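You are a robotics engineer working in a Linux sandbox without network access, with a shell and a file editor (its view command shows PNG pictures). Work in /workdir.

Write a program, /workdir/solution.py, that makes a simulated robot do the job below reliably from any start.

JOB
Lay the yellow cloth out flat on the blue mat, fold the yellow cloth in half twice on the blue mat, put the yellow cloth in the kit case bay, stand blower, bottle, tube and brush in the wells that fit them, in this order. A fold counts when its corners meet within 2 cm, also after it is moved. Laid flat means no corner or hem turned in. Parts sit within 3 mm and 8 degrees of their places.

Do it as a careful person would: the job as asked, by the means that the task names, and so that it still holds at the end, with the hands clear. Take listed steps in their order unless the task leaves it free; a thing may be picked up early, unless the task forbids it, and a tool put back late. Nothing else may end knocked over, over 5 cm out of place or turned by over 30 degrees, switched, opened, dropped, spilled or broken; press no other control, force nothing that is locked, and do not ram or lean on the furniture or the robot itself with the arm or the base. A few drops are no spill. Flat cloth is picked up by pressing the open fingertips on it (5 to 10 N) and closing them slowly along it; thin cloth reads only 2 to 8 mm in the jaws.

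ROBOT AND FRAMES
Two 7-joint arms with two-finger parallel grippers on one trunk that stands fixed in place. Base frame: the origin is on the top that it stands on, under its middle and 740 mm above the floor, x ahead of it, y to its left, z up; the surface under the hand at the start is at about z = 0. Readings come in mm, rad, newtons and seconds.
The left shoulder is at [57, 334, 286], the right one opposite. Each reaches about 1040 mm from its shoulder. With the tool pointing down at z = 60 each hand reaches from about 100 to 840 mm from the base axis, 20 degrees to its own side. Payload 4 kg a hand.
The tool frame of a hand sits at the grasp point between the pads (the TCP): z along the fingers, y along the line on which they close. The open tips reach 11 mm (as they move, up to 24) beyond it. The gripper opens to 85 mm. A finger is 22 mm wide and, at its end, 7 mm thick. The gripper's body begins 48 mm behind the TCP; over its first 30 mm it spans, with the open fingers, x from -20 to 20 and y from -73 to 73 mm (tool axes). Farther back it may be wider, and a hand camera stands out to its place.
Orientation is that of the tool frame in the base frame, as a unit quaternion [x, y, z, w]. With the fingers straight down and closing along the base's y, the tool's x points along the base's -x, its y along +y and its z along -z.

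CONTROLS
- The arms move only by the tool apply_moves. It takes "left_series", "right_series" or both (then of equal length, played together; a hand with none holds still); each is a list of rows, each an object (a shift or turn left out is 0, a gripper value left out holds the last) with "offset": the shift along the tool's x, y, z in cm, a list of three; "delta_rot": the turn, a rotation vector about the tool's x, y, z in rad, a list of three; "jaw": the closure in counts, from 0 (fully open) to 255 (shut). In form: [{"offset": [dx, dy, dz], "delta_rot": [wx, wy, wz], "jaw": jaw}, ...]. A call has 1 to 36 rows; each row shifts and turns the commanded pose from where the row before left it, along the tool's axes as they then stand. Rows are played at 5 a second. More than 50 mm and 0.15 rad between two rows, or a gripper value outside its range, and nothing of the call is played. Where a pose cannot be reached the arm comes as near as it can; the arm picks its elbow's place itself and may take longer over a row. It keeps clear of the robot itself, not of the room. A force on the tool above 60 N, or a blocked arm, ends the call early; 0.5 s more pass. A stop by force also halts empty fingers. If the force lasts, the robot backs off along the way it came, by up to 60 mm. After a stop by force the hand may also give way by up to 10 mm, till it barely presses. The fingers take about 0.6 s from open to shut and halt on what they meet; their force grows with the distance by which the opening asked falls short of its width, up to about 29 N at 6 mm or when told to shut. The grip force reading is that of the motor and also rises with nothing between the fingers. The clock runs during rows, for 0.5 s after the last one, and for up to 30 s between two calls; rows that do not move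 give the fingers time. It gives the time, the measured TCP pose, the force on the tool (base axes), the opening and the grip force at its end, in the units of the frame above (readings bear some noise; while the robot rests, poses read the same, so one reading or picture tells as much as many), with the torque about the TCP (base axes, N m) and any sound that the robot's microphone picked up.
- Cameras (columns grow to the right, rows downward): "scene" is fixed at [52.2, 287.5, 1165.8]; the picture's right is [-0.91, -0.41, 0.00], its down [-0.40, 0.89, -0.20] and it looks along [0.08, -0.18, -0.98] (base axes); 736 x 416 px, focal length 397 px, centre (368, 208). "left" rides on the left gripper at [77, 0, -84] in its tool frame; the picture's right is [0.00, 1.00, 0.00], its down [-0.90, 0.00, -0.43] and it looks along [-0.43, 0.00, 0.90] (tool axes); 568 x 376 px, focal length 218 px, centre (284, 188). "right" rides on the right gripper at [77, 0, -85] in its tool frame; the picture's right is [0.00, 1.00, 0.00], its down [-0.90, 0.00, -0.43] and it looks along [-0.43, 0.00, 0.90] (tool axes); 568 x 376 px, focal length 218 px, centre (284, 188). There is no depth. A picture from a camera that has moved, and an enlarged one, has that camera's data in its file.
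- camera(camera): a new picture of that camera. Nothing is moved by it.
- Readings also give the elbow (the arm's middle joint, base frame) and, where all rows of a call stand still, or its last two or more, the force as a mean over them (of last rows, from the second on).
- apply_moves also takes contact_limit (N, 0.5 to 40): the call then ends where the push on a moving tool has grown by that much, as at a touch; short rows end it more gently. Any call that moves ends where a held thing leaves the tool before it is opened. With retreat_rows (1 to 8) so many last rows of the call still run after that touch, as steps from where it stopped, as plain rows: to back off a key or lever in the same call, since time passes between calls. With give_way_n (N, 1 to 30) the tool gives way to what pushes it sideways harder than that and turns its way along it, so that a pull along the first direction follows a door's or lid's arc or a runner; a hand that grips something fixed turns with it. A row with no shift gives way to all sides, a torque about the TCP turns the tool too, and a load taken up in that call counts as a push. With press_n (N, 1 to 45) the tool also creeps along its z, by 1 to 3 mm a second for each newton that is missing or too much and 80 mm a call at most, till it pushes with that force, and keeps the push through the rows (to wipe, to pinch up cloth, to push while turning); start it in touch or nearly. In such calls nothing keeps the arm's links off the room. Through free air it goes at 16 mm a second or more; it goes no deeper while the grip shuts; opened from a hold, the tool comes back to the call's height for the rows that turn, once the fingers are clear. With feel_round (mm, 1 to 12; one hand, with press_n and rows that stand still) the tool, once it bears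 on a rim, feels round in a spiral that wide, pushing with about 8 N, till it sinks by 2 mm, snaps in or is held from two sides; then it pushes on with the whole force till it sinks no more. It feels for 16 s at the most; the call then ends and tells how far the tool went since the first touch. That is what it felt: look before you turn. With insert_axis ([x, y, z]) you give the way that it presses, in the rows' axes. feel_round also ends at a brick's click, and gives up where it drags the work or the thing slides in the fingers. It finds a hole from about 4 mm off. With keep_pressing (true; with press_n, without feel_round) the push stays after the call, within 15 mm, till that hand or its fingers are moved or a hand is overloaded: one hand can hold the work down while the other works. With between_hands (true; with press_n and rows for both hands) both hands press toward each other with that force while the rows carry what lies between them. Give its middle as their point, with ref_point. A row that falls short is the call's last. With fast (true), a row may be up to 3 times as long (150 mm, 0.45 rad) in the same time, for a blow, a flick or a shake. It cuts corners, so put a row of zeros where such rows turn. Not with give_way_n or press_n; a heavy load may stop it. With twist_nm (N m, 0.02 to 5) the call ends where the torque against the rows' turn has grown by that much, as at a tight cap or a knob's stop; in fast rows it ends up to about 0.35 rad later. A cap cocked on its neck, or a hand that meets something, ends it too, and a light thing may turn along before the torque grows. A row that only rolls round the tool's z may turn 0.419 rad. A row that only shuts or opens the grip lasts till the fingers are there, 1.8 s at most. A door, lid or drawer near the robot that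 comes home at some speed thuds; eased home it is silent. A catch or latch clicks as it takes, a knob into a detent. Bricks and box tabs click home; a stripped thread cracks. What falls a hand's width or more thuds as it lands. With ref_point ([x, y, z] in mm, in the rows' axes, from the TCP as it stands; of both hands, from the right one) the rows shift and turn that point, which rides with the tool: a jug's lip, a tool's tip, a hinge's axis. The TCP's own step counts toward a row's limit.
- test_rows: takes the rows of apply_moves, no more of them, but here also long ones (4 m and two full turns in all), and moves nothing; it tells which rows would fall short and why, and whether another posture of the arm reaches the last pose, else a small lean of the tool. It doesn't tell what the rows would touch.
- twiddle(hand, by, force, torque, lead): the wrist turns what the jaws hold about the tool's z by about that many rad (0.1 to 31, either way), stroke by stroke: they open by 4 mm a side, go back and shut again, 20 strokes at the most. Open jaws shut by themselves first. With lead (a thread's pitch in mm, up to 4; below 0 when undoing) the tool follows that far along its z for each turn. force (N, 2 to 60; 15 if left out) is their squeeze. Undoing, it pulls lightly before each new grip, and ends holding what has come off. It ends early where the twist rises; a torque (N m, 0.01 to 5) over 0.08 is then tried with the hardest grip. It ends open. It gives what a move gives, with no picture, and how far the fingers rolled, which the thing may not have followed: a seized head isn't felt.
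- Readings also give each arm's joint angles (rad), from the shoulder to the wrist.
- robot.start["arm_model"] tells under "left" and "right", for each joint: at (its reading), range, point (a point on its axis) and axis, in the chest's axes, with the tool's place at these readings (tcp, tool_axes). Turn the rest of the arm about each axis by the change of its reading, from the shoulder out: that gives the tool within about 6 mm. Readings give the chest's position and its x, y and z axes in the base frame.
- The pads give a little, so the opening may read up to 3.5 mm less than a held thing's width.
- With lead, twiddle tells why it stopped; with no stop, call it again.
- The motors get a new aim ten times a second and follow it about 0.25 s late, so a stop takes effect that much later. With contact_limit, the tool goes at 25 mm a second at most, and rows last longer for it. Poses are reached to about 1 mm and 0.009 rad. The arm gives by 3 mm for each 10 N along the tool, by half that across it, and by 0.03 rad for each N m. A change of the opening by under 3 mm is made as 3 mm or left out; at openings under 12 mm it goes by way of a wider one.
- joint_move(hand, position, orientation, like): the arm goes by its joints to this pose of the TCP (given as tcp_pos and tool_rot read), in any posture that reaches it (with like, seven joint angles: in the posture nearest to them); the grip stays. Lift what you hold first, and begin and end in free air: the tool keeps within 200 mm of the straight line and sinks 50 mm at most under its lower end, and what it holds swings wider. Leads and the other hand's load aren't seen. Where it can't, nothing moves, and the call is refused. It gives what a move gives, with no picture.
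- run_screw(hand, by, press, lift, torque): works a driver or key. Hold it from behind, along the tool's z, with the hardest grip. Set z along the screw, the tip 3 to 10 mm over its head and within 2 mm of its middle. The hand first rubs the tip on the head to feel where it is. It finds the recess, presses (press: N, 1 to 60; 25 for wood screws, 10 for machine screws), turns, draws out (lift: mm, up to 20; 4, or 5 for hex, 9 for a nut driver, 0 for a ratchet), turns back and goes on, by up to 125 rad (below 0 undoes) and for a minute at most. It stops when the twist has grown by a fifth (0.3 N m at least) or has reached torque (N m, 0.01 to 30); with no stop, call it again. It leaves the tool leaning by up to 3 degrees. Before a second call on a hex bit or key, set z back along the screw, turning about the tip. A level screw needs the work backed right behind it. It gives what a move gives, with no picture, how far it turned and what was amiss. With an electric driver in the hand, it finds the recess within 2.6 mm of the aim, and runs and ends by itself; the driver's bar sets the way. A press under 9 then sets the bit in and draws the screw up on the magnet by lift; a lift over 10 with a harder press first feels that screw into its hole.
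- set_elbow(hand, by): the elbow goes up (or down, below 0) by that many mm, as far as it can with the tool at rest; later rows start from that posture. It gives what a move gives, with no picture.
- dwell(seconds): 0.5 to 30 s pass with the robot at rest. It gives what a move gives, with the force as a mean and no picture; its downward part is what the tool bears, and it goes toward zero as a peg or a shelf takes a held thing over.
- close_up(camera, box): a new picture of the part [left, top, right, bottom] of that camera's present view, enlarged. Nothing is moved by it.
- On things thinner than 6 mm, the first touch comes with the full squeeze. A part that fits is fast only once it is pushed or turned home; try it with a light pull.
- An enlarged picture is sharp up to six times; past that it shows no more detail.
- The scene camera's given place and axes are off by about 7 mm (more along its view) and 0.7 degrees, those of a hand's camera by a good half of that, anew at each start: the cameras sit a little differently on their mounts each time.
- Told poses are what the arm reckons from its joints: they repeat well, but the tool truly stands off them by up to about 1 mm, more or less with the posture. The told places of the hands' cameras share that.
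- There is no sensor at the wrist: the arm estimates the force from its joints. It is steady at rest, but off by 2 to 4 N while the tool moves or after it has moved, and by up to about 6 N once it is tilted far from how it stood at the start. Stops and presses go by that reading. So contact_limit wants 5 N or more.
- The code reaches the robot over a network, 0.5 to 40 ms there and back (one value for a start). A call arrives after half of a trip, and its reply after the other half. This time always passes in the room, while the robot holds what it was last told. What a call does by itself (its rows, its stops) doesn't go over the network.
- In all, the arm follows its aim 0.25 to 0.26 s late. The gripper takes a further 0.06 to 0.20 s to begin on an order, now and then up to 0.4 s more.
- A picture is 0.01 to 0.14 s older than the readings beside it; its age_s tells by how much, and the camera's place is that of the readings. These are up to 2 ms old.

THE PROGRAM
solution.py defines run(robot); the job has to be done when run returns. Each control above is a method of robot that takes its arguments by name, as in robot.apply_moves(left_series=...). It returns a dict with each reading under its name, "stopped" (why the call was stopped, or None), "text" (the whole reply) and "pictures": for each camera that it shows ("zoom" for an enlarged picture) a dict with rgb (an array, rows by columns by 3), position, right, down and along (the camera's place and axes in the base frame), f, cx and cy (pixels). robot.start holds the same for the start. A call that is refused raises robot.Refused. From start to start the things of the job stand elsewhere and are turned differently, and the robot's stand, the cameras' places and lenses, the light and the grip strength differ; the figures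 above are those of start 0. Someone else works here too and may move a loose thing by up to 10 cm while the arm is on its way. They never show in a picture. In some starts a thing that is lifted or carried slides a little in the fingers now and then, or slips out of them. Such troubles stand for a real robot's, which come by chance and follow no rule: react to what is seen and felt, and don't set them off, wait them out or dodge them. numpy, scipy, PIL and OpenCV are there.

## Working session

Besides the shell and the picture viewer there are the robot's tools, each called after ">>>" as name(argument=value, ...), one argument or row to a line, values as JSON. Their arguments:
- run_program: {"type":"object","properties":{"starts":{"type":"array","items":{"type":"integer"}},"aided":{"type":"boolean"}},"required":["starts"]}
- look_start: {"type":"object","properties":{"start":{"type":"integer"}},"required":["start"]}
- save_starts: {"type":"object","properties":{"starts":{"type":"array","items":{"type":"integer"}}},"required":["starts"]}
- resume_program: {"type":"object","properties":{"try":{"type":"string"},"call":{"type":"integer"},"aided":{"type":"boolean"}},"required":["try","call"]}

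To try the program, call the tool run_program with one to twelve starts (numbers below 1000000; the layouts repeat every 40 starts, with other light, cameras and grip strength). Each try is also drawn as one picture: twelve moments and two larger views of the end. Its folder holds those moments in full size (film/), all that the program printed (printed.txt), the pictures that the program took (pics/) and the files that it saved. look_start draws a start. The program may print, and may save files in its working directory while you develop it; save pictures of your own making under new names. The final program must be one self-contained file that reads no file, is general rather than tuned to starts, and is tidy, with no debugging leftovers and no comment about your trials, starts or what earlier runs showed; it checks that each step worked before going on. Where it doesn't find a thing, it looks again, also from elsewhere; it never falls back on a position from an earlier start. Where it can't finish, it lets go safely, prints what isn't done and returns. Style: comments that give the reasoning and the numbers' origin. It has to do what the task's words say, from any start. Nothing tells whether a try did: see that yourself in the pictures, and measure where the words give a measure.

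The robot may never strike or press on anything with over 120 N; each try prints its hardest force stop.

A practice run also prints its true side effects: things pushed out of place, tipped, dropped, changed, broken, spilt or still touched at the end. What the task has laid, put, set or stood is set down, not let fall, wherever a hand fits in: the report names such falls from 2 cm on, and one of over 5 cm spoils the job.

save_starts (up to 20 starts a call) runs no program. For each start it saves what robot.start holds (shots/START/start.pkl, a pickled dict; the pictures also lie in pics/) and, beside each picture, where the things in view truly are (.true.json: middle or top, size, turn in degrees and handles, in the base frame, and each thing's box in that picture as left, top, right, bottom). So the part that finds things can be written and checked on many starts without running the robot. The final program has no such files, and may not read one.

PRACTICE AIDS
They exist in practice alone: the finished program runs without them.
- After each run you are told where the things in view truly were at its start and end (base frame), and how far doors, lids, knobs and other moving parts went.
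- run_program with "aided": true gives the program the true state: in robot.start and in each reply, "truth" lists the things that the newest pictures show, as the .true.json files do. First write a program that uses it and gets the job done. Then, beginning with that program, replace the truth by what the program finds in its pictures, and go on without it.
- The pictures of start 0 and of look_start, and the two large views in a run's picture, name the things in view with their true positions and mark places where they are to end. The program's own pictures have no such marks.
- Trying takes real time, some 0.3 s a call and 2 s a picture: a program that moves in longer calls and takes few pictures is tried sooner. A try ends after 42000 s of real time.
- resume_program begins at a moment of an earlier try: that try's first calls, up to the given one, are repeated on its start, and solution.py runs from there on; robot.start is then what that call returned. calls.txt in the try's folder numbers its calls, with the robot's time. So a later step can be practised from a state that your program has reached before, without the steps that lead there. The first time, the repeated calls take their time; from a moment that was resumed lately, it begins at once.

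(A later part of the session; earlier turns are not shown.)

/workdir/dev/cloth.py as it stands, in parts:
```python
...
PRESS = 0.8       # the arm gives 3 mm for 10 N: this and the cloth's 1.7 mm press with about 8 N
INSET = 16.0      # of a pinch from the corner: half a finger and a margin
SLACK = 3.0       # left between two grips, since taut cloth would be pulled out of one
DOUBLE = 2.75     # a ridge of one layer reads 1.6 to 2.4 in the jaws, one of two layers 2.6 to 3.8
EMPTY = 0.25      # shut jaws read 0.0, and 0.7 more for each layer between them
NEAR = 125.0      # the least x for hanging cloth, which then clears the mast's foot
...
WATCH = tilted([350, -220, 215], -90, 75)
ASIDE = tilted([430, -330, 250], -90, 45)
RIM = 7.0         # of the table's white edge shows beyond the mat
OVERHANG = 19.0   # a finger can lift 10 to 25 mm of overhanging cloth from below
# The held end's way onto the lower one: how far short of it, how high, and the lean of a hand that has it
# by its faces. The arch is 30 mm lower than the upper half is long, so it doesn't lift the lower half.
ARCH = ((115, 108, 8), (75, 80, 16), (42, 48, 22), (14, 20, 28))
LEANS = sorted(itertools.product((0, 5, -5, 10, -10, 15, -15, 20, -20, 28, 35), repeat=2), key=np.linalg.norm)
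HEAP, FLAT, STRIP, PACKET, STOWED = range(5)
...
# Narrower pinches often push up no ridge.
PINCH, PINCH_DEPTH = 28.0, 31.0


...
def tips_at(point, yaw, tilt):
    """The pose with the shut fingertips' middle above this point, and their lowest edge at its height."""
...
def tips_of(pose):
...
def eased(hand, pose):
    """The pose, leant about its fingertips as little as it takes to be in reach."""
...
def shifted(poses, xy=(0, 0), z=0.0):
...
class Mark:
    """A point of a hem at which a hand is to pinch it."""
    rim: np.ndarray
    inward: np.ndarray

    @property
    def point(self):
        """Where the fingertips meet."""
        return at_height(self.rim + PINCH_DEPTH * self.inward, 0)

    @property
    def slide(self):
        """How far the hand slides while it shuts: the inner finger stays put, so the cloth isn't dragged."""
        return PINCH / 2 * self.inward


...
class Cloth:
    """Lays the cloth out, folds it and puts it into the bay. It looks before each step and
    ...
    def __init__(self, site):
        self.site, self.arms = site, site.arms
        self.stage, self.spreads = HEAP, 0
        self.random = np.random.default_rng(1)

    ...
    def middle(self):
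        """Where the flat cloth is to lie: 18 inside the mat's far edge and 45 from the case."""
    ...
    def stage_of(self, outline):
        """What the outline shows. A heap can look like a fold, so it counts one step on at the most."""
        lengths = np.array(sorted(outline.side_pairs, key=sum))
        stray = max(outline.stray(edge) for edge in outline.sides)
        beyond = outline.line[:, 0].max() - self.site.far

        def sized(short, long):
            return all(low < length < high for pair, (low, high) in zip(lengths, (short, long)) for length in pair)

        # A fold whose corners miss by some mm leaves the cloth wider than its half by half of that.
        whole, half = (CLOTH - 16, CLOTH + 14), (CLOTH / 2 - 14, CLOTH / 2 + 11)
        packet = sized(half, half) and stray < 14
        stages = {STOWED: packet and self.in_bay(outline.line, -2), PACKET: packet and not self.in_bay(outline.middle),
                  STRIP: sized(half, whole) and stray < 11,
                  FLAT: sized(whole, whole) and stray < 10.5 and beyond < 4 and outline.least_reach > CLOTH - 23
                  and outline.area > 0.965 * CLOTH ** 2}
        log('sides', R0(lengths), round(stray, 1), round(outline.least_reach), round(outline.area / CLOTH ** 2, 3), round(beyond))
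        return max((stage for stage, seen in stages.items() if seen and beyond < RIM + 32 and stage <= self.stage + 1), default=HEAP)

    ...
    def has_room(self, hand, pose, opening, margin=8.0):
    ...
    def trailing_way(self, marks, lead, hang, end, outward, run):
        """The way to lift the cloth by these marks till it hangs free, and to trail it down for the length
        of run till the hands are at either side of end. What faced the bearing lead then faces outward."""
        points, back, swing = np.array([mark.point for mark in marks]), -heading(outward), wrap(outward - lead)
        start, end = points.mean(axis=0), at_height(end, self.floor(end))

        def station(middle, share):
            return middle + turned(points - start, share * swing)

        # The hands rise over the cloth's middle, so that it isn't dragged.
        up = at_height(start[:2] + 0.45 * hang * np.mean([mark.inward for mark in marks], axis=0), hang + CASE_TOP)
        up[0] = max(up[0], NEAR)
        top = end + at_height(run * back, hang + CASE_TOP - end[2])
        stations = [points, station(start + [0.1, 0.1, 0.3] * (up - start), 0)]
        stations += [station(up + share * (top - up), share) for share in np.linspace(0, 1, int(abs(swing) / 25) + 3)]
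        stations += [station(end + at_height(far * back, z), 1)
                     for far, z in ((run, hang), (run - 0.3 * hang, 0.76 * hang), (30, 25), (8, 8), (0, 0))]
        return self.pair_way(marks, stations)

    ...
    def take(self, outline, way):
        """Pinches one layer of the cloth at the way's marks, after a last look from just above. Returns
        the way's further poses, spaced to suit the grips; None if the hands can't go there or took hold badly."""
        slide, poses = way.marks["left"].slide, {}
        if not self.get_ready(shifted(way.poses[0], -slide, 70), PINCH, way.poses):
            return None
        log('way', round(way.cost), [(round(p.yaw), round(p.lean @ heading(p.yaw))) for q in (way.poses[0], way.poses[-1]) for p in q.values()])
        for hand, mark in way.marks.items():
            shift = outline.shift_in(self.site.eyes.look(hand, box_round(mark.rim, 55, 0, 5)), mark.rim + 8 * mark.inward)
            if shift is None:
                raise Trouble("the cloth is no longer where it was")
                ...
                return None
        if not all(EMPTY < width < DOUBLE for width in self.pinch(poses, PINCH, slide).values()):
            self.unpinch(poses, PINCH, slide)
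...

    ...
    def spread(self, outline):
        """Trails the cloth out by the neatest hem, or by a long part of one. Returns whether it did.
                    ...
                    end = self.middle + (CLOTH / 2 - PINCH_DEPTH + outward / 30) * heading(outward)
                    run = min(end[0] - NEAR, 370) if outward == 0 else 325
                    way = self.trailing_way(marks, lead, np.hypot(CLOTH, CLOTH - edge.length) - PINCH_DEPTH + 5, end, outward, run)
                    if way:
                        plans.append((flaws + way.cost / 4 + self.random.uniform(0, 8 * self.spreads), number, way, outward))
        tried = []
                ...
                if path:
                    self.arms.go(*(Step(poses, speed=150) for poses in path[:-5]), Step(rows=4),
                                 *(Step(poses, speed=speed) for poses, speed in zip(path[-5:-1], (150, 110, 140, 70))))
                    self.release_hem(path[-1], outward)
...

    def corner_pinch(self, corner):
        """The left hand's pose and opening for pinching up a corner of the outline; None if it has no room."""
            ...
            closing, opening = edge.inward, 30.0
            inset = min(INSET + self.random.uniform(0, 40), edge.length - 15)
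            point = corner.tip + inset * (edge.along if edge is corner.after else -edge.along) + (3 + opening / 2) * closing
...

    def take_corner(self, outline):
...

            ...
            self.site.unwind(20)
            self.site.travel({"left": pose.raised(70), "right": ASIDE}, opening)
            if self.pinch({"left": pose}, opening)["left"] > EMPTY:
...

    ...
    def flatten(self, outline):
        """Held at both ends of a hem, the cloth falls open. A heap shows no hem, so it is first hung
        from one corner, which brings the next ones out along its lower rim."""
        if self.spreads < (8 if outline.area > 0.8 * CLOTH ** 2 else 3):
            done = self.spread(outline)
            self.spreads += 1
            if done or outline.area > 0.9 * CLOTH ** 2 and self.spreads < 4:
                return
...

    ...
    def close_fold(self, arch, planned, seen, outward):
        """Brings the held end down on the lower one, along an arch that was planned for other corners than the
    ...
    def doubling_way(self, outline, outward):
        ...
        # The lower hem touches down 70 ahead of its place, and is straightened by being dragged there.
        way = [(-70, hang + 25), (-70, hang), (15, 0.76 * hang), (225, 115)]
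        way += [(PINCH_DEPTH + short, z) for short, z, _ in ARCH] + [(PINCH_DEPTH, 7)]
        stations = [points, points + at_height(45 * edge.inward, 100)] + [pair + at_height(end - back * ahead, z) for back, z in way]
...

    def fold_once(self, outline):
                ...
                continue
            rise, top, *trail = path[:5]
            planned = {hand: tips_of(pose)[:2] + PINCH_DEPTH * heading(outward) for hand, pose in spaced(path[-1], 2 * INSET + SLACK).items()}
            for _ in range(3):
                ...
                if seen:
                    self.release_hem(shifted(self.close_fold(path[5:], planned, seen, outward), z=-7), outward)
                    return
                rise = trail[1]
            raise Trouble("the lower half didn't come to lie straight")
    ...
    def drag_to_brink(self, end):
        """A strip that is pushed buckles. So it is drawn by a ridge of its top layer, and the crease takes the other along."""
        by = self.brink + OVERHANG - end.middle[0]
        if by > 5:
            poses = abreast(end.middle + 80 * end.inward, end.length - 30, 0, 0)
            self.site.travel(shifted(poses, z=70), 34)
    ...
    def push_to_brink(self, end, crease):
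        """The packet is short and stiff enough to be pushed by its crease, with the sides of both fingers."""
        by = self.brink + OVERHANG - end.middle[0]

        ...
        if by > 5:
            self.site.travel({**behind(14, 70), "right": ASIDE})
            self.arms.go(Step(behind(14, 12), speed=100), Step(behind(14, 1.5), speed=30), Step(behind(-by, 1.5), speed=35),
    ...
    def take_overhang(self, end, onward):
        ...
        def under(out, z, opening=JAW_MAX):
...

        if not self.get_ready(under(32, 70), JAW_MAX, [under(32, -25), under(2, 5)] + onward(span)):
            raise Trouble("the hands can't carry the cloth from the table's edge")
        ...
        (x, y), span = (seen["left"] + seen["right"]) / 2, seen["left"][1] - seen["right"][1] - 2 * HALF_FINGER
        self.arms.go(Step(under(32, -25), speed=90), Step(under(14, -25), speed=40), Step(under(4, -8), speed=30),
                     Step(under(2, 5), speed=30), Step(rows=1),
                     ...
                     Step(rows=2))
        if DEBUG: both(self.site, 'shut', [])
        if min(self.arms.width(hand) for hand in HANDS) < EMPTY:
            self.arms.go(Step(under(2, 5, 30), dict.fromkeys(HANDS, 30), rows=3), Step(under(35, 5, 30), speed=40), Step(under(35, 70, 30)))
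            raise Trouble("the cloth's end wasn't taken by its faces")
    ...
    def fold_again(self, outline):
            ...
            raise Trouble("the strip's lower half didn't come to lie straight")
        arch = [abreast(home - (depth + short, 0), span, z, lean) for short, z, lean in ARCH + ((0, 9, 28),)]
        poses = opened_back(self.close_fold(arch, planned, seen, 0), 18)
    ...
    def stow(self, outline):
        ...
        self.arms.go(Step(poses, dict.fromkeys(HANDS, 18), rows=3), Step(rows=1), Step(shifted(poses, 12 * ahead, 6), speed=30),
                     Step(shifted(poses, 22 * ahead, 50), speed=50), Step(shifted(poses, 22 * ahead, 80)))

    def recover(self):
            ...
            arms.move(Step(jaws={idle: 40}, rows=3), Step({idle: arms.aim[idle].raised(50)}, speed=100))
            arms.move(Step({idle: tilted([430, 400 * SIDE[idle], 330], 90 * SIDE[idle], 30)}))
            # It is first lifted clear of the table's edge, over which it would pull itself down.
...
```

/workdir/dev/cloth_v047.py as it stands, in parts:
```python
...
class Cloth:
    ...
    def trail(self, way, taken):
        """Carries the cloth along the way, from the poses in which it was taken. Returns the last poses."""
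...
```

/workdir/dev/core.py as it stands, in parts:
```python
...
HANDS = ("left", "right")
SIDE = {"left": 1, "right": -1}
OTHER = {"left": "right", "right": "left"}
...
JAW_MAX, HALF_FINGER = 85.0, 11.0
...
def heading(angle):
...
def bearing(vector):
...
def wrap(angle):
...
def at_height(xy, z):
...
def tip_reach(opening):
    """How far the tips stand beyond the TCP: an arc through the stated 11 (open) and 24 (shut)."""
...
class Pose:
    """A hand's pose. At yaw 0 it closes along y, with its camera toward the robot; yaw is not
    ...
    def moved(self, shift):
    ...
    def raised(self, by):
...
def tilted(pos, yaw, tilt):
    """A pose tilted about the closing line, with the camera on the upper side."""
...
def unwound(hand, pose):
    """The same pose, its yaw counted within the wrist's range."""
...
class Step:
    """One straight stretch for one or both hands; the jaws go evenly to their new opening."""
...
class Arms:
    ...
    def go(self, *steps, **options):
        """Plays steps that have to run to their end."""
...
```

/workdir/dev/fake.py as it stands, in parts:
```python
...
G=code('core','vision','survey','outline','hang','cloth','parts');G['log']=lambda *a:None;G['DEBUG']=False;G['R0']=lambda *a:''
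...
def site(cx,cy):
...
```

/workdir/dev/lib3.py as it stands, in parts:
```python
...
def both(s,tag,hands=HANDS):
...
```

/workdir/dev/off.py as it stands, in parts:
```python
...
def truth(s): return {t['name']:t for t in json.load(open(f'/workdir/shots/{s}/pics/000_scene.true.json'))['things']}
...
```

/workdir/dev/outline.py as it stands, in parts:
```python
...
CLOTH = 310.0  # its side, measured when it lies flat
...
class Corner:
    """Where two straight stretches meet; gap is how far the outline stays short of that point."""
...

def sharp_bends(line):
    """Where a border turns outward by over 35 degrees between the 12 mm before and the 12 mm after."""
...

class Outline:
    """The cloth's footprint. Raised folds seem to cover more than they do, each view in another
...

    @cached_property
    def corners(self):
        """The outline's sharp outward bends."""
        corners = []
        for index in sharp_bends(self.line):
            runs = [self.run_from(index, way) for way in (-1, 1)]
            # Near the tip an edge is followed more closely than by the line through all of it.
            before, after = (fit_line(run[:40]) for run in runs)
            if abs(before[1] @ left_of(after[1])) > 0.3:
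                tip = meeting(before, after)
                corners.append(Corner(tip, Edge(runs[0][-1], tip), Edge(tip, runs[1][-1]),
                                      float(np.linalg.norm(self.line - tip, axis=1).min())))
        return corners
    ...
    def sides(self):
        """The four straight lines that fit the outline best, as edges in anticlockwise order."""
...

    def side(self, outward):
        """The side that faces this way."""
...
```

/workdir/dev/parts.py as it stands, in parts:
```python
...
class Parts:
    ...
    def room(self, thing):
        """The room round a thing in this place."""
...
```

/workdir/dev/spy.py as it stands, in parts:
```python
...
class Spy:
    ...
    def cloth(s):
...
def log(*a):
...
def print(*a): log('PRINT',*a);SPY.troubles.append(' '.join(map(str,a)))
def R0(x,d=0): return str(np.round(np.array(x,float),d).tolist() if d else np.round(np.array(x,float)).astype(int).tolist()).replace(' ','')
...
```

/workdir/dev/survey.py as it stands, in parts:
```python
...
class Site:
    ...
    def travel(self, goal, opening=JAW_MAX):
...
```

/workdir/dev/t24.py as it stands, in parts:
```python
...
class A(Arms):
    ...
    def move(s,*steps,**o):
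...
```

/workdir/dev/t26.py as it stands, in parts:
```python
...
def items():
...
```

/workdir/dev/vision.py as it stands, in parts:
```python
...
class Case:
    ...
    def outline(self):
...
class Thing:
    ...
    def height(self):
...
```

```bash
cd /workdir; cat dev/ed.py; python3 - <<'E'
s=open('dev/outline.py').read()
def cut(a,b,new=''):
    global s
    i=s.index(a);j=s.index(b,i);s=s[:i]+new+s[j:]
def rep(a,b):
    global s
    assert s.count(a)==1,(a,s.count(a));s=s.replace(a,b)
cut('def sharp_bends','class Outline','''def bends_of(line):
    """How far a border turns outward at each point, between the 12 mm before and the 12 mm after."""
    back, ahead = line - np.roll(line, 12, axis=0), np.roll(line, -12, axis=0) - line
    return wrap(np.degrees(np.arctan2(ahead[:, 1], ahead[:, 0]) - np.arctan2(back[:, 1], back[:, 0])))


def sharp_bends(line):
    bend = bends_of(line)
    return np.flatnonzero((bend > 35) & (bend == ndimage.maximum_filter1d(bend, 21, mode="wrap")))


''')
cut('    @property\n    def least_reach','    def side(self','''    @cached_property
    def ears(self):
        """Where two sides meet but the cloth's corner is turned in. The outline then stays far short of
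        that point, or it has two bends of about 45 degrees; a corner that lies flat has one of 55 to 90."""
        ears, bends = [], bends_of(self.line)
        for index, edge in enumerate(self.sides):
            gaps = np.linalg.norm(self.line - edge.start, axis=1)
            if gaps.min() > 14.5 or bends[gaps < gaps.min() + 14].max() < 54:
                ears.append(Corner(edge.start, self.sides[index - 1], edge, float(gaps.min())))
        return ears

''')
open('dev/outline.py','w').write(s)

s=open('dev/cloth.py').read()
rep('INSET = 16.0      # of a pinch from the corner: half a finger and a margin','INSET = 9.0       # of a pinch from the corner: the finger covers it, or it would fold round the finger')
rep('DOUBLE = 2.75     # a ridge of one layer reads 1.6 to 2.4 in the jaws, one of two layers 2.6 to 3.8','RIDGE = 1.4, 2.75  # one layer\'s ridge reads 1.5 to 2.4 in the jaws; less slips out, and more is two layers')
rep('all(EMPTY < width < DOUBLE for width','all(RIDGE[0] < width < RIDGE[1] for width')
rep('''by its faces. The arch is 30 mm lower than the upper half is long, so it doesn't lift the lower half.
ARCH = ((115, 108, 8), (75, 80, 16), (42, 48, 22), (14, 20, 28))''','''by its faces. A higher arch would lift the lower half; under a lower one the crease has to roll, and drags it.
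ARCH = ((110, 116, 8), (75, 95, 16), (42, 62, 22), (14, 28, 28))''')
rep('self.stage, self.spreads = HEAP, 0','self.stage, self.spreads, self.swept = HEAP, 0, False')
rep('whole, half = (CLOTH - 16, CLOTH + 14)','whole, half = (CLOTH - 17, CLOTH + 14)')
cut('                  FLAT: sized(whole, whole)','        log(\'sides\'','''                  FLAT: sized(whole, whole) and stray < 14.5 and beyond < 4 and not outline.ears and outline.area > 0.96 * CLOTH ** 2}
''')
rep("round(outline.least_reach), ","len(outline.ears), ")
rep('''        stations += [station(end + at_height(far * back, z), 1)
                     for far, z in ((run, hang), (run - 0.3 * hang, 0.76 * hang), (30, 25), (8, 8), (0, 0))]
''','''        # The lower hem is either brushed along the mat before it lies down, or drawn in over the table's
        # edge, which catches what is tucked under and turns it out.
        down = ((0, hang - 70), (55, hang - 95), (150, 0.42 * hang)) if outward else ((0, hang), (40, hang - 14), (0.42 * hang, 0.72 * hang))
        stations += [station(end + at_height((run - gone) * back, z), 1) for gone, z in down + ((run - 30, 25), (run - 8, 8), (run, 0))]
''')
rep("run = min(end[0] - NEAR, 370) if outward == 0 else 325","run = self.brink + 45 - end[0] if outward else min(end[0] - NEAR, 370)")
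rep('''                        plans.append((flaws + way.cost / 4 + self.random.uniform(0, 8 * self.spreads), number, way, outward))''',
'''                        tucks_stay = 25 if outward == 0 and outline.area > 0.88 * CLOTH ** 2 else 0
                        plans.append((flaws + tucks_stay + way.cost / 4 + self.random.uniform(0, 8 * self.spreads), number, way, outward))''')
rep('''path[:-5]), Step(rows=4),
                                 *(Step(poses, speed=speed) for poses, speed in zip(path[-5:-1], (150, 110, 140, 70))))''','''path[:-6]), Step(rows=4),
                                 *(Step(poses, speed=speed) for poses, speed in zip(path[-6:-1], (150, 100, 130, 130, 70))))''')
rep('''    def corner_pinch(self''','''    def sweep(self, ear):
        """Turns out a corner that is folded over on top. A shut fingertip catches the flap from the inside,
        rises with it, tips it over its fold and smooths it down. Returns whether a hand had the room."""
        ways = []
        for hand, side, tilt in itertools.product(HANDS, (90, -90), (0, 12, -12, 24)):
            first = unwound(hand, tips_at(at_height(ear.tip, 0), bearing(ear.inward) + side, tilt))
            way = [first.moved(at_height((inside + 7) * ear.inward, z)) for inside, z in (
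                (2 * ear.gap + 18, 15), (2 * ear.gap + 18, 3), (2 * ear.gap - 4, 3), (ear.gap, 8), (ear.gap - 8, 8),
                (ear.gap - 18, 1.5), (ear.gap - 28, 1.5), (ear.gap - 28, 70))]
            if all(self.has_room(hand, pose, 0) for pose in way):
                ways.append((abs(tilt) + abs(first.yaw - self.arms.aim[hand].yaw) / 20, hand, way))
        if not ways:
            return False
        _, hand, way = min(ways, key=lambda option: option[0])
        log('sweep', hand, R0(ear.tip), round(ear.gap))
        self.site.travel({hand: way[0].raised(55), OTHER[hand]: ASIDE[OTHER[hand]]}, 0)
        self.arms.go(*(Step({hand: pose}, speed=speed) for pose, speed in zip(way, (120, 30, 50, 50, 50, 40, 40, 120))))
        return True

    def corner_pinch(self''')
rep('ASIDE = tilted([430, -330, 250], -90, 45)','ASIDE = {"left": tilted([430, 400, 330], 90, 30), "right": tilted([430, -330, 250], -90, 45)}')
s=s.replace('"right": ASIDE}','"right": ASIDE["right"]}')
rep('''arms.move(Step({idle: tilted([430, 400 * SIDE[idle], 330], 90 * SIDE[idle], 30)}))''','arms.move(Step({idle: ASIDE[idle]}))')
rep('''        if self.spreads < (8 if outline.area > 0.8 * CLOTH ** 2 else 3):
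            done = self.spread(outline)
            self.spreads += 1
            if done or outline.area''','''        self.swept = outline.area > 0.88 * CLOTH ** 2 and not self.swept and any([self.sweep(ear) for ear in outline.ears])
        if self.swept:
            return
        self.spreads += 1
        if self.spreads <= (8 if outline.area > 0.8 * CLOTH ** 2 else 3):
            if self.spread(outline) or outline.area''')
rep("inset = min(INSET + self.random.uniform(0, 40), edge.length - 15)","inset = min(self.random.uniform(16, 56), edge.length - 15)")
# fold 1
rep('''        way = [(-70, hang + 25), (-70, hang), (15, 0.76 * hang), (225, 115)]
        way += [(PINCH_DEPTH + short, z) for short, z, _ in ARCH] + [(PINCH_DEPTH, 7)]''','''        way = [(-70, hang + 25), (-70, hang), (-30, hang - 14), (50, 0.72 * hang), (225, 115)]
        way += [(LANDING + short, z) for short, z, _ in ARCH] + [(LANDING, 7)]''')
rep('PINCH, PINCH_DEPTH = 28.0, 31.0','PINCH, PINCH_DEPTH = 28.0, 31.0\nLANDING = PINCH_DEPTH - 8  # a trace of the ridge stays, which leaves the released hem that much short')
rep('rise, top, *trail = path[:5]','rise, top, *trail = path[:6]')
rep('self.close_fold(path[5:], planned','self.close_fold(path[6:], planned')
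rep('rise = trail[1]','rise = trail[2]')
rep('tips_of(pose)[:2] + PINCH_DEPTH * heading(outward)','tips_of(pose)[:2] + LANDING * heading(outward)')
# push
cut('        by = self.brink + OVERHANG - end.middle[0]\n\n        def behind','        if by > 5:\n            self.site.travel({**behind','''        by, turn = self.brink + OVERHANG + 8 - end.middle[0], wrap(bearing(crease.inward))

        def behind(gap, z):
            return {"left": Pose(at_height(crease.middle - (gap + HALF_FINGER, 0), z + tip_reach(JAW_MAX)), 180 - turn)}

''')
rep('''        if by > 5:
            self.site.travel({**behind''','''        if by > 11:
            self.site.travel({**behind''')
rep('''by its crease, with the sides of both fingers."""''','''by its crease, with the sides of both fingers.
        The crease gives by about 8 mm, so a packet that lies askew is pushed with the fingers askew the other way."""''')
s=s.replace('behind(14, ','behind(20, ')
# face grip
cut('        self.arms.go(Step(under(32, -25), speed=90)',"        if DEBUG: both(self.site, 'shut'",'''        # A stiff crease would slip back under the far fingertip, so that one stays below the table's
        # top till the near one is just over the cloth; then the near one keeps its height.
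        rise = np.sin(np.radians(25))
        shutting = [Step(under(3, 5 - rise * min(opening, 30), opening), dict.fromkeys(HANDS, opening))
                    for opening in (70, 55, 42, 30, 24, 18, 13, 8, 4, 0)]
        self.arms.go(Step(under(32, -25), speed=90), Step(under(14, -25), speed=40), Step(under(4, -8), speed=30),
                     Step(rows=1), *shutting, Step(rows=2))
''')
rep('''Step(under(2, 5, 30), dict.fromkeys(HANDS, 30), rows=3), Step(under(35, 5, 30), speed=40), Step(under(35, 70, 30)))''','''Step(under(3, 5, 30), dict.fromkeys(HANDS, 30), rows=3), Step(under(38, 5, 30), speed=40), Step(under(38, 70, 30)))''')
rep('[under(32, -25), under(2, 5)]','[under(32, -25), under(4, -8)]')
rep('ARCH + ((0, 9, 28),)','ARCH + ((0, 12, 28),)')
rep('''Step(shifted(poses, 22 * ahead, 50), speed=50), Step(shifted(poses, 22 * ahead, 80)))''','''Step({hand: eased(hand, pose) for hand, pose in shifted(poses, 22 * ahead, 70).items()}, speed=60))''')
open('dev/cloth.py','w').write(s)
E
cd dev; python3 t24.py; python3 t23.py | grep -v '+'; cat > t28.py <<'E'
from t26 import *
exec(open('t24.py').read().split('for cx,cy')[0])
for f,o,t in items():
    k=int(f.split('start')[1].split('/')[0]);T=truth(k)['kit case']['centre'];SITE=s=site(T[0],T[1]);s.arms=A();s.eyes=types.SimpleNamespace(look=lambda *a:None);c=Cloth(s);o.shift_in=lambda *a:np.zeros(2)
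    st=c.stage_of(o);L=[];G['log']=lambda *a:L.append(' '.join(map(str,a))) if a[0] in('sweep','spread') else None
    if st==0:
        c.flatten(o)
        if c.swept: s.arms.aim=A().aim;c.spreads=2;c.spread(o)
    print(f[17:-4],'FLAT' if st else [round(e.gap) for e in o.ears],L,s.arms.bad or '',round(s.arms.gap) if s.arms.gap<8 else '');G['log']=lambda *a:None
E
python3 t28.py | tr -d "'" | sed 's/spread/s/;s/sweep/w/g;s/ faces /:/;s/ to />/' | paste - - | column -t -s$'\t'
```

```text
def edit(p,*pairs):
    p='/workdir/dev/'+p+'.py';s=open(p).read()
    for a,b in pairs:
        if isinstance(a,tuple):
            i=s.index(a[0]);j=s.index(a[1],i) if a[1] else len(s);s=s[:i]+b+s[j:]
        else:
            assert a in s,(p,a);s=s.replace(a,b)
    open(p,'w').write(s)
  T1 26 bad 0 gap 20  T2 43 bad 0 gap 24  stow 35 bad 0 gap 13
  T1 26 bad 0 gap 44  T2 43 bad 0 gap 24  stow 36 bad 1 gap 13
  T1 26 bad 0 gap 20  T2 43 bad 0 gap 24  stow 35 bad 0 gap 13
  T1 26 bad 0 gap 21  T2 43 bad 0 gap 24  stow 35 bad 0 gap 13
  T1 26 bad 0 gap 37  T2 43 bad 0 gap 24  stow 36 bad 0 gap 13
345 260
   90 (4, [(0, [0, 0], 212), (-180, [0, 0], 504), (0, [0, 0], 212), (-180, [0, 0], 504)]) 0.1
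   -90 (20, [(0, [0, 0], 504), (-180, [15, 0], 212), (0, [0, 0], 504), (-180, [0, 0], 212)]) 0.2
345 360
   90 (24, [(180, [10, 0], 212), (-180, [0, 0], 504), (180, [10, 0], 212), (-180, [0, 0], 504)]) 0.1
   -90 (4, [(0, [0, 0], 504), (0, [0, 0], 212), (0, [0, 0], 504), (0, [0, 0], 212)]) 0.1
295 260
   90 (4, [(180, [0, 0], 162), (0, [0, 0], 454), (180, [0, 0], 162), (0, [0, 0], 454)]) 0.1
   -90 (54, [(0, [5, 0], 454), (-180, [20, 0], 162), (0, [5, 0], 454), (-180, [20, 0], 162)]) 0.2
295 310
   90 (24, [(180, [10, 0], 162), (-180, [0, 0], 454), (180, [10, 0], 162), (-180, [0, 0], 454)]) 0.1
   -90 (34, [(0, [0, 0], 454), (-180, [15, 0], 162), (0, [0, 0], 454), (-180, [15, 0], 162)]) 0.2
295 360
   90 (54, [(180, [20, 0], 162), (-180, [5, 0], 454), (180, [20, 0], 162), (-180, [5, 0], 454)]) 0.1
   -90 (4, [(180, [0, 0], 162), (-180, [0, 0], 454), (180, [0, 0], 162), (-180, [0, 0], 454)]) 0.1bash: column: command not found
```

```bash
cd /workdir/dev; python3 t28.py | tr -d "'" | sed 's/spread/s/;s/sweep/w/g;s/ faces /:/;s/ to />/;s/  */ /g' | paste - - 
```

```text
0/o03 FLAT [] 	0/o11 [20] [w right 20, s 304:-90>180] 
0/o12 FLAT [] 	1/o04 [15] [w right 15, s 303:-90>180] 
1/o05 [20, 15] [w right 20, w right 15, s 276:-86>180] 9 	1/o06 [13] [w right 13] 
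1/o10 [19] [w left 19, s 291:-5>0] 	1/o11 [18] [w left 18, s 297:91>180] 
1/o12 [18] [w left 18, s 296:89>180] 	10/o10 [24, 13] [w right 24, w right 13, s 300:-90>180] 
10/o11 [22] [w right 22, s 294:-89>180] 	10/o12 [21, 15] [w left 21, w right 15, s 299:90>180] 
12/o06 [25] [w left 25, s 310:-94>180] 6 	12/o07 FLAT [] 
2/o04 FLAT [] 	3/o03 FLAT [] 
3/o09 [10] [w right 10, s 302:92>180] 	4/o04 [12] [w left 12, s 304:-90>180] 
4/o05 [12] [w left 12, s 305:-92>180] 	4/o06 FLAT [] 
5/o04 FLAT [] 	5/o12 FLAT [] 
6/o07 [] [s 309:178>180] 4 	6/o08 FLAT [] 
6/o09 FLAT [] 	6/o10 FLAT [] 
6/o11 FLAT [] 	6/o12 FLAT [] 
7/o04 [] [s 303:-86>180] 	7/o06 [] [s 308:90>180] 
7/o07 [16] [w left 16, s 306:-176>180] 	7/o08 [] [s 310:87>180] 
7/o09 [] [s 301:92>180] 	7/o10 FLAT [] 
7/o11 [10] [w right 10, s 298:-86>180] 	8/o05 [18] [w left 18, s 311:-2>0] 
8/o06 [18, 29] [w right 18, w right 29, s 271:-178>180] 	9/o04 [20] [w left 20, s 277:-88>180] 10 
9/o05 [12] [w left 12, s 278:-90>180] 10 	9/o09 [31, 9] [w right 31, w left 9, s 263:-91>180] 6 6
9/o12 [27, 10] [w left 27, w left 10, s 270:-91>180] 8 	
```

```bash
cd /workdir/dev; cat parts.py
```

```text
# ---------------------------------------------------------------- handling the four things

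# The TCP's height on a thing. The pads lie on its widest part, and at 30 degrees of tilt
# the fingertips end just above the case when it stands in its well.
GRIP_HEIGHT = {"blower": 54.0, "bottle": 52.0, "tube": 52.0, "brush": 55.0}
GRIP_WIDTH = {"blower": 49.0, "bottle": 30.0, "tube": 22.0, "brush": 16.0}
PLAY = 20.0       # by which the jaws open wider than a thing
SQUEEZE = 7.0     # by which they are told to shut narrower: this gives their full force
LOW = 5.0         # a carried thing's foot over the mat
LEVELS = (LOW, CASE_TOP + 11, 92.0, 128.0)  # the others clear the case, the three low things and the blower
BY_CASE = ("dark", "pale")
HOVER = 75.0      # above a grip, for a last look
PARKED = 140.0    # the band along the mat's right edge that the cloth never sweeps
WELL_YAW = -60.0  # the right hand then leans past the things that already stand in the row


@dataclass(frozen=True)
class Hold:
    """How a thing sits between the pads. They centre it and leave it three freedoms: the hand's
    tilt at which it is upright, the TCP's height on it, and how far its axis misses the TCP."""
    hand: str
    name: str
    tilt: float
    height: float
    miss: float

    def thing(self, pose):
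        across, axis = (pose.axes @ np.insert(heading(angle), 1, 0) for angle in (self.tilt, self.tilt - 90))
        return Thing(self.name, pose.pos - self.height * axis + self.miss * across, axis)

    def standing_at(self, foot, yaw):
        pose = tilted(np.zeros(3), yaw, self.tilt)
        return pose.moved(foot - self.thing(pose).foot)


def grip_on(thing, hand, yaw, tilt):
    """The pose that takes a thing, standing or lying, with this yaw and tilt, and the hold that it gives."""
    pose = unwound(hand, tilted(thing.point(GRIP_HEIGHT[thing.name] if thing.upright else 42), yaw, tilt))
    tips = (pose.pos[2] - tip_reach(GRIP_WIDTH[thing.name]) * np.cos(np.radians(tilt))
            - HALF_FINGER * abs(np.sin(np.radians(tilt))))
    pose = pose.raised(max(1.5 - tips, 0))
    axis, foot = thing.axis @ pose.axes, (thing.foot - pose.pos) @ pose.axes
    upright = bearing(axis[[0, 2]]) + 90
    return pose, Hold(hand, thing.name, upright, -foot @ axis, foot[[0, 2]] @ heading(upright))


class Parts:
    """Moves the blower, the bottle, the tube and the brush."""

    def __init__(self, site):
        self.site, self.arms = site, site.arms
        self.cloth = None  # balls over the cloth while it lies on the mat
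        self.hold, self.width, self.likeness = None, None, None  # with the opening and the agreement as gripped

    def locate(self):
        """Finds the things that aren't in their wells, from further places if need be."""
        site, views = self.site, []
        low, high = np.array([10.0, site.right]), np.array([site.far, site.case.centre[1] + 150])
        for y, reaches in ((230, (440, 380)), (270, (380, 470)), (450, (380, 380)), (600, (380, 440))):
            site.travel(site.lookout(site.right + y, reaches))
            views += [site.eyes.look(hand) for hand in HANDS]
            found = {}
            for name in (name for name in WELLS if name not in site.stood):
                thing, score = find_thing(views, name, low, high)
                if thing is not None:
                    spot = thing.point(40)[:2]
                    close = [site.eyes.look(view.camera, thing.box(35)) for view in views[-2:] if view.shows(thing.point(40))]
                    thing, score = find_thing(close, name, spot - 60, spot + 60)
                found[name] = (thing, score)
            log('locate', {n: (t and R0(t.foot), t and bool(t.upright), round(s, 2), t and miss(t)) for n, (t, s) in found.items()})
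            site.things.update({name: thing for name, (thing, score) in found.items() if score > 0.45})
            missing = [name for name, (_, score) in found.items() if score <= 0.45]
            if not missing:
                return
        raise Trouble(f"the {missing[0]} wasn't found")

    def gap(self, hand, pose, opening, name):
        """The room round the hand; its fingertips may come close to the mat."""
        middles, radii = hand_balls(pose, opening)
        return min(self.site.clearance((middles, radii), but=name), np.min((middles[:, 2] - radii)[radii > 6]) + 5)

    def grips(self, name, hands, toward, tilts):
        """The grips that keep clear of everything else, those first that have most room and turn least."""
        thing, grips = self.site.things[name], []
        if thing.upright:  # under 30 degrees the blower's nozzle would meet the gripper's body
            angles = itertools.product(range(0, 360, 15), [tilt for tilt in tilts if tilt >= 30 or name != "blower"])
        else:  # a quarter turn about the closing line is to stand it up
            angles = [(bearing(thing.axis) + 180 * (tilt < 0), tilt) for tilt in (45, 52, -22, -32, -45)]
        for (yaw, tilt), hand in itertools.product(angles, hands):
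            pose, hold = grip_on(thing, hand, yaw, tilt)
            way = [pose.raised(z) for z in (0, 25, 50, HOVER)]
            if in_reach(hand, way[0]) and in_reach(hand, way[-1]):
                room = min(self.gap(hand, step, GRIP_WIDTH[name] + PLAY, name) for step in way)
                if room > 3:
                    cost = abs(pose.yaw - toward) / 25 + abs(tilt) / 5 + 8 * (hand == "left") - min(room, 22)
                    grips.append((cost, pose, hold))
        return [grip[1:] for grip in sorted(grips, key=lambda grip: grip[0])]

    def room(self, thing):
        """The room round a thing in this place."""
        room = self.site.clearance(thing.balls, but=thing.name)
        return room if self.cloth is None else min(room, gap_between(thing.balls, self.cloth) + 9)

    def carrying_way(self, hold, start, foot, yaw):
        """Poses that take the held thing from the pose start to stand with its foot at this point. It is
        carried as low as it can be, by a detour if need be, so that a slip does least harm."""
        end, first_tilt = hold.standing_at(foot, yaw), start.lean @ heading(start.yaw)
        least_room = min(9, self.room(hold.thing(start)) - 2)

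        def carried(station, level):
            pose = tilted(at_height(station, 0), *station[2:])
            return pose.raised(level - hold.thing(pose).rims[..., 2].min())

        def free(pose):
            return (in_reach(hold.hand, pose) and self.room(hold.thing(pose)) > least_room
                    and self.gap(hold.hand, pose, GRIP_WIDTH[hold.name], hold.name) > 3)

        def levels_along(stations, below):
            levels = []
            for station in stations:
                levels.append(next((level for level in LEVELS if level < below and free(carried(station, level))), None))
                if levels[-1] is None:
                    return None
            return ndimage.maximum_filter1d(levels, 3)

        first, last, best, height = start.pos[:2], end.pos[:2], None, np.inf
        vias = [first + share * (last - first) + aside * left_of(unit(last - first))
                for aside in (0, 50, -50, 100, -100, 160, -160) for share in (0.5, 0.2, 0.8)]
        vias = [via for via in vias if 40 < via[0] < self.site.far - 20 and via[1] > self.site.right + 20]
        # A lying thing is turned upright where it lies or, for want of room there, where it arrives.
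        tilts = [hold.tilt] if hold.thing(start).upright else [hold.tilt, first_tilt]
        for via, tilt in itertools.product(vias, tilts) if free(end) else ():
            turns = np.array([(*first, start.yaw, first_tilt), (*first, start.yaw, tilt), (*via, (start.yaw + yaw) / 2, tilt),
                              (*last, yaw, tilt), (*last, yaw, hold.tilt)])
            stations = [station for old, new in zip(turns, turns[1:])  # 22 mm or 10 degrees apart
                        for station in np.linspace(old, new, int(np.ceil(np.max(np.abs(new - old) / (22, 22, 10, 10)))), endpoint=False)]
            levels = levels_along([*stations, turns[-1]], height)
            if levels is not None:
                best, height = [*map(carried, [*stations, turns[-1]], levels), end], levels.max()
                if height <= max(foot[2], LOW):
                    break
        return best

    @staticmethod
    def stand_by(hand, point):
        """A pose in which the idle hand is out of the way of the other one at this point. For the wells,
        the left upper arm has to lean away from the right wrist."""
        if hand == "left" and point[1] > 150:
            return tilted([190, 650, 390], 150, 15)
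        return tilted([430, np.clip(point[1] + 330 * SIDE[hand], -520, 500), 390], 90 * SIDE[hand], 25)

    def pick(self, name, pose, hold):
        """Takes a last look from above the grip, since the thing may have been moved, and grips it."""
        site, hand, thing = self.site, hold.hand, self.site.things[name]
        site.travel({hand: pose.raised(HOVER), OTHER[hand]: self.stand_by(OTHER[hand], thing.foot)}, GRIP_WIDTH[name] + PLAY)
        views = [site.eyes.look(hand, thing.box(20))]
        if thing.upright:
            seen, score = refine(views, lambda x: standing(name, x), thing.foot[:2], [3.0, 3.0])
        else:
            seen, score = refine(views, lambda x: lying(name, x[:2], x[2]),
                                 [*thing.point(40)[:2], bearing(thing.axis)], [3.0, 3.0, 6.0])
        shift = seen.point(hold.height) - thing.point(hold.height)
        log('pick', name, hand, round(pose.yaw), round(hold.tilt), R0(shift, 1), round(score, 2), miss(seen))
        if score < 0.45 or np.linalg.norm(shift) > 10:
            raise Trouble(f"the {name} is no longer where it was")
        pose = pose.moved(shift)
        self.arms.go(Step({hand: pose.raised(15)}, speed=90), Step({hand: pose}, speed=45), Step(rows=1))
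        self.arms.go(Step(jaws={hand: GRIP_WIDTH[name] - SQUEEZE}, rows=4), Step(rows=2))
        log('grip', self.arms.width(hand), self.arms.readings[hand + '_finger_force'])
        self.hold, self.width = hold, self.arms.width(hand)
        self.check_grip()
        self.likeness = agreement(self.view_of_hold(), hold.thing(self.arms.pose(hand)), BY_CASE)

    def check_grip(self):
        """Empty jaws reach the opening asked, and they close in on a thing that is slipping out."""
        hold, width = self.hold, self.arms.width(self.hold.hand)
        if not -SQUEEZE + 1 < width - GRIP_WIDTH[hold.name] < 6 or width < self.width - 2.5:
            self.hold = None
            raise Trouble(f"the {hold.name} isn't in the hand")

    def carry(self, foot, yaw):
        hand = self.hold.hand
        way = self.carrying_way(self.hold, self.arms.aim[hand], foot, yaw)
        if way is None:
            raise Trouble(f"no clear way was found for the {self.hold.name}")
        if SIDE[hand] * (foot[1] - way[0].pos[1]) < 0:  # the idle hand makes room first
            self.arms.go(Step({OTHER[hand]: self.stand_by(OTHER[hand], foot)}))
        self.arms.settle(Step({hand: way[0]}, speed=50), *(Step({hand: pose}, speed=80) for pose in way[1:]))
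        self.check_grip()

    def view_of_hold(self):
        hand = self.hold.hand
        return self.site.eyes.look(hand, self.hold.thing(self.arms.pose(hand)).box(10))

    def look_at_hold(self):
        """Measures the hold anew if the hand's camera no longer sees the thing as it was gripped.
        Returns by how far its foot has shifted sideways."""
        hold, pose, view = self.hold, self.arms.pose(self.hold.hand), self.view_of_hold()
        likeness = agreement(view, hold.thing(pose), BY_CASE)
        log('hold', round(self.likeness, 2), round(likeness, 2), 'true', true_hold(hold, pose))
        if DEBUG: dump_hold([view], hold, pose)
        if likeness > self.likeness - 0.1:
            return 0.0

        def fitted(turn):
            return refine([view], lambda x: Hold(hold.hand, hold.name, *x).thing(pose), [hold.tilt + turn, hold.height, hold.miss],
                          [4.0, 2.0, 2.0], result=lambda x: Hold(hold.hand, hold.name, *x), around_too=BY_CASE)

        new, score = max(map(fitted, (0, 14, -14, 30, -30)), key=lambda result: result[1])
        log('HOLD CHANGED', R0([new.tilt - hold.tilt, new.height - hold.height, new.miss - hold.miss], 1), round(score, 2), true_hold(new, pose))
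        if score < 0.5 * self.likeness:
            self.hold = None
            raise Trouble(f"the {hold.name} has slid out of the grip")
        if score > max(likeness + 0.08, self.likeness - 0.08):
            self.hold, self.likeness = new, score
        return np.linalg.norm((self.hold.thing(pose).foot - hold.thing(pose).foot)[:2])

    def release(self):
        hold, pose = self.hold, self.arms.aim[self.hold.hand]
        self.hold = None
        self.arms.settle(Step(jaws={hold.hand: GRIP_WIDTH[hold.name] + 14}, rows=4), Step(rows=1),
                         Step({hold.hand: pose.raised(25)}, speed=60), Step({hold.hand: pose.raised(HOVER)}, speed=120))

    def lower(self, foot, speed):
        """Lowers the held thing's foot to this point. Returns whether it met something on the way."""
        hand = self.hold.hand
        goal = self.hold.standing_at(foot, self.arms.aim[hand].yaw)
        cause = self.arms.move(Step({hand: goal}, speed=speed), contact_limit=6)
        self.check_grip()
        return cause is not None

    def seen_standing(self, hand, name, foot):
        """Looks down on the thing that was just let go. Returns whether it stands there."""
        view = self.site.eyes.look(hand, standing(name, foot, foot[2]).box(20))
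        thing, score = refine([view], lambda x: standing(name, x, foot[2]), foot[:2], [2.0, 2.0],
                              around_too=BY_CASE if foot[2] else ("dark",))
        self.site.things[name] = thing
        log('stands', name, R0(thing.foot - foot, 1), round(score, 2), miss(thing))
        return score > 0.45 and np.linalg.norm(thing.foot - foot) < 5

    def set_down(self, spot, yaw):
        """Stands the held thing on the mat."""
        hand, name = self.hold.hand, self.hold.name
        self.carry(at_height(spot, LOW), yaw)
        if self.look_at_hold():
            self.arms.go(*(Step({hand: self.hold.standing_at(at_height(spot, z), yaw)}, speed=40) for z in (15, 8)))
        self.lower(at_height(spot, -1.5), 15)
        self.release()
        if not self.seen_standing(hand, name, at_height(spot, 0)):
            raise Trouble(f"the {name} doesn't stand where it was set down")

    def parking(self, hold, start):
        """A free spot that this hold reaches, and the yaw there. While the cloth needs the mat, that is in the band
        along its right edge, though any spot will do for standing up what has fallen. Later it is in the open."""
        site, options = self.site, []
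        best, width = (95 if self.cloth else 240), (112 if self.cloth and hold.thing(start).upright else 400)
        for spot in grid((160, site.right + 47), (site.far - 44, site.right + width), 16.0).reshape(-1, 2):
            room = self.room(standing(hold.name, spot))
            if room > 25:  # next to the right shoulder it would be hard to take again
                cost = (np.linalg.norm(spot - start.pos[:2]) / 10 + abs(spot[1] - site.right - best) / 3 - min(room, 45)
                        + max(290 - spot[0], 0) / 2)
                options += [(cost + abs(turn) / 8, spot, start.yaw + turn) for turn in range(-180, 181, 30)]

        def fits(spot, yaw):
            pose = hold.standing_at(at_height(spot, 0), yaw)
            return (in_reach(hold.hand, pose) and in_reach(hold.hand, pose.raised(HOVER))
                    and min(self.gap(hold.hand, pose.raised(z), GRIP_WIDTH[hold.name] + PLAY, hold.name) for z in (0, 40)) > 10)

        places = (option[1:] for option in sorted(options, key=lambda option: option[0]) if fits(*option[1:]))
        return next(((spot, yaw) for spot, yaw in itertools.islice(places, 4)
                     if self.carrying_way(hold, start, at_height(spot, LOW), yaw)), None)

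    def can_go(self, pose, hold):
        return self.site.way_to({hold.hand: pose, OTHER[hold.hand]: self.stand_by(OTHER[hold.hand], pose.pos)}) is not None

    def park(self, name):
        for pose, hold in self.grips(name, HANDS, -90, (15, 30, 40))[:16]:
            place = self.parking(hold, pose)
            if place and self.can_go(pose, hold):
                self.pick(name, pose, hold)
                self.set_down(*place)
                return
        raise Trouble(f"no way was found to move the {name}")

    def recover(self):
        """After a step that failed: sets down what is still held, aside or else on the spot, and frees the hands."""
        def aside():
            place = self.parking(self.hold, self.arms.aim[self.hold.hand])
            if place:
                self.set_down(*place)

        def on_the_spot():
            self.lower(at_height(self.hold.thing(self.arms.aim[self.hold.hand]).foot, -2), 25)
            self.release()

        for way in (self.check_grip, aside, on_the_spot):
            try:
                if self.hold is not None:
                    way()
            except Trouble as trouble:
                print("While letting go:", trouble)
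        self.hold = None
        self.site.withdraw()

    def clear_mat(self, outline):
        """Stands the things that the cloth would sweep over aside: first the blower, which needs most room."""
        spots = grid(outline.line.min(axis=0), outline.line.max(axis=0) + 20, 20.0).reshape(-1, 2)
        middles = at_height(spots[outline.covers(spots)], 25)
        self.cloth = (middles, np.full(len(middles), 30.0))  # a heap is up to 55 high
        self.locate()
        troubles = 0
        while troubles < 6:
            in_the_way = [thing for thing in self.site.things.values() if not thing.upright
                          or thing.foot[1] + thing.radius > self.site.right + PARKED]
            if not in_the_way:
                self.cloth = None
                return
            in_the_way.sort(key=lambda thing: (thing.name != "blower", thing.foot[1]))
            try:
                self.park(in_the_way[troubles % len(in_the_way)].name)
            except Trouble as trouble:
                print("Trying again:", trouble)
                troubles += 1
                self.recover()
                self.locate()
        raise Trouble("the mat couldn't be cleared for the cloth")

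    def before_well(self, hold):
        """A point over the bay from which the hand's camera sees the well beside the held thing, and the yaw
        at which the hand has most room from there down into the well. None if it has no reach or room."""
        case, options = self.site.case, []
        well = case.well(hold.name)
        for yaw, way in itertools.product(WELL_YAW + np.arange(-28, 29, 7), (0, -20, -40)):
            point = at_height(well + 60 * heading(case.turn + way), LEVELS[1])
            feet = [point, (point + at_height(well, point[2])) / 2] + [at_height(well, z) for z in (point[2], 20, CASE_FLOOR)]
            poses = [hold.standing_at(foot, yaw) for foot in feet]
            if in_reach(hold.hand, poses[0]) and in_reach(hold.hand, poses[-1]):
                room = min(gap_between(hand_balls(pose, GRIP_WIDTH[hold.name] + 14), balls)
                           for pose in poses for balls in self.site.others(hold.name))
                if room > 4:
                    options.append((abs(yaw - WELL_YAW) / 7 - way / 20 - min(room, 12), point, yaw))
        return min(options, key=lambda option: option[0])[1:] if options else None

    def well_grip(self, name):
        """A grip with which the right hand can take a standing thing to its well; None if there is none."""
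        for tilt in (30, 36) if name == "blower" else (14, 20, 26, 31):
            place = self.before_well(Hold("right", name, tilt, GRIP_HEIGHT[name], 0))
            for pose, hold in self.grips(name, ["right"], WELL_YAW, [tilt])[:2] if place else ():
                way = self.carrying_way(hold, pose, *place)
                down = [hold.standing_at(at_height(self.site.case.well(name), z), place[1]) for z in (LEVELS[1], CASE_FLOOR)]
                start = {"left": self.stand_by("left", place[0]), "right": pose.raised(CRUISE)}
                if way and self.can_go(pose, hold) and self.arms.can_follow([start, *({"right": step} for step in way[::5] + down)]):
                    return pose, hold
        return None

    def insert(self):
        """Carries the held thing to its well, measures both, and lowers it to the well's floor."""
        site, hand, name = self.site, self.hold.hand, self.hold.name
        for _ in range(3):
            place = self.before_well(self.hold)
            if place is None:
                raise Trouble(f"the {name}'s well is out of reach")
            self.carry(*place)
            guess = site.case.well(name)
            well = measure_well(site.eyes.look(hand, box_round(guess, WELLS[name][1] + 14, CASE_TOP, CASE_TOP)), guess, WELLS[name][1])
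            if well is not None:
                break
            site.follow_case(site.eyes.look("left"))
        else:
            raise Trouble(f"the {name}'s well wasn't found")
        site.move_case(fit_case(site.case, {name: well}))
        log('well', name, R0(well - guess, 1), 'true', true_well(name, well))
        if self.look_at_hold() > 3:
            raise Trouble(f"the {name} has turned in the grip")
        self.arms.go(*(Step({hand: self.hold.standing_at(at_height(well, z), place[1])}, speed=60) for z in (LEVELS[1], CASE_TOP + 6)))
        if DEBUG: SPY.peek(); log('above', miss(standing(name, well, CASE_TOP + 5)))
        if self.lower(at_height(well, CASE_TOP - 8), 12):
            down = -UP @ self.arms.aim[hand].axes
            self.arms.move(Step({hand: self.arms.aim[hand]}, rows=5), press_n=8, feel_round=5, insert_axis=down.tolist())
            self.check_grip()
        foot = self.hold.thing(self.arms.pose(hand)).foot
        log('entered', R0(foot - at_height(well, 0), 1), R0(self.arms.force(hand)))
        if foot[2] > CASE_TOP - 4:
            self.arms.go(Step({hand: self.arms.aim[hand].raised(20)}, speed=60))
            raise Trouble(f"the {name} didn't go into its well")
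        self.lower(at_height(foot, CASE_FLOOR - 1.5), 20)
        log('seated', R0(self.hold.thing(self.arms.pose(hand)).foot - at_height(well, 0), 1), R0(self.arms.force(hand)))
        self.release()
        if not self.seen_standing(hand, name, at_height(well, CASE_FLOOR)):
            raise Trouble(f"the {name} doesn't stand in its well")
        site.stood.append(name)

    def stand(self, name):
        """Stands a thing in its well. One that has fallen, or that the right hand can't take, is first parked."""
        for _ in range(6):
            try:
                grip = self.well_grip(name) if self.site.things[name].upright else None
                if grip is None:
                    self.park(name)
                    continue
                self.pick(name, *grip)
                self.insert()
                return
            except Trouble as trouble:
                print("Trying again:", trouble)
                self.recover()
                self.locate()
        raise Trouble(f"the {name} couldn't be stood in its well")
```

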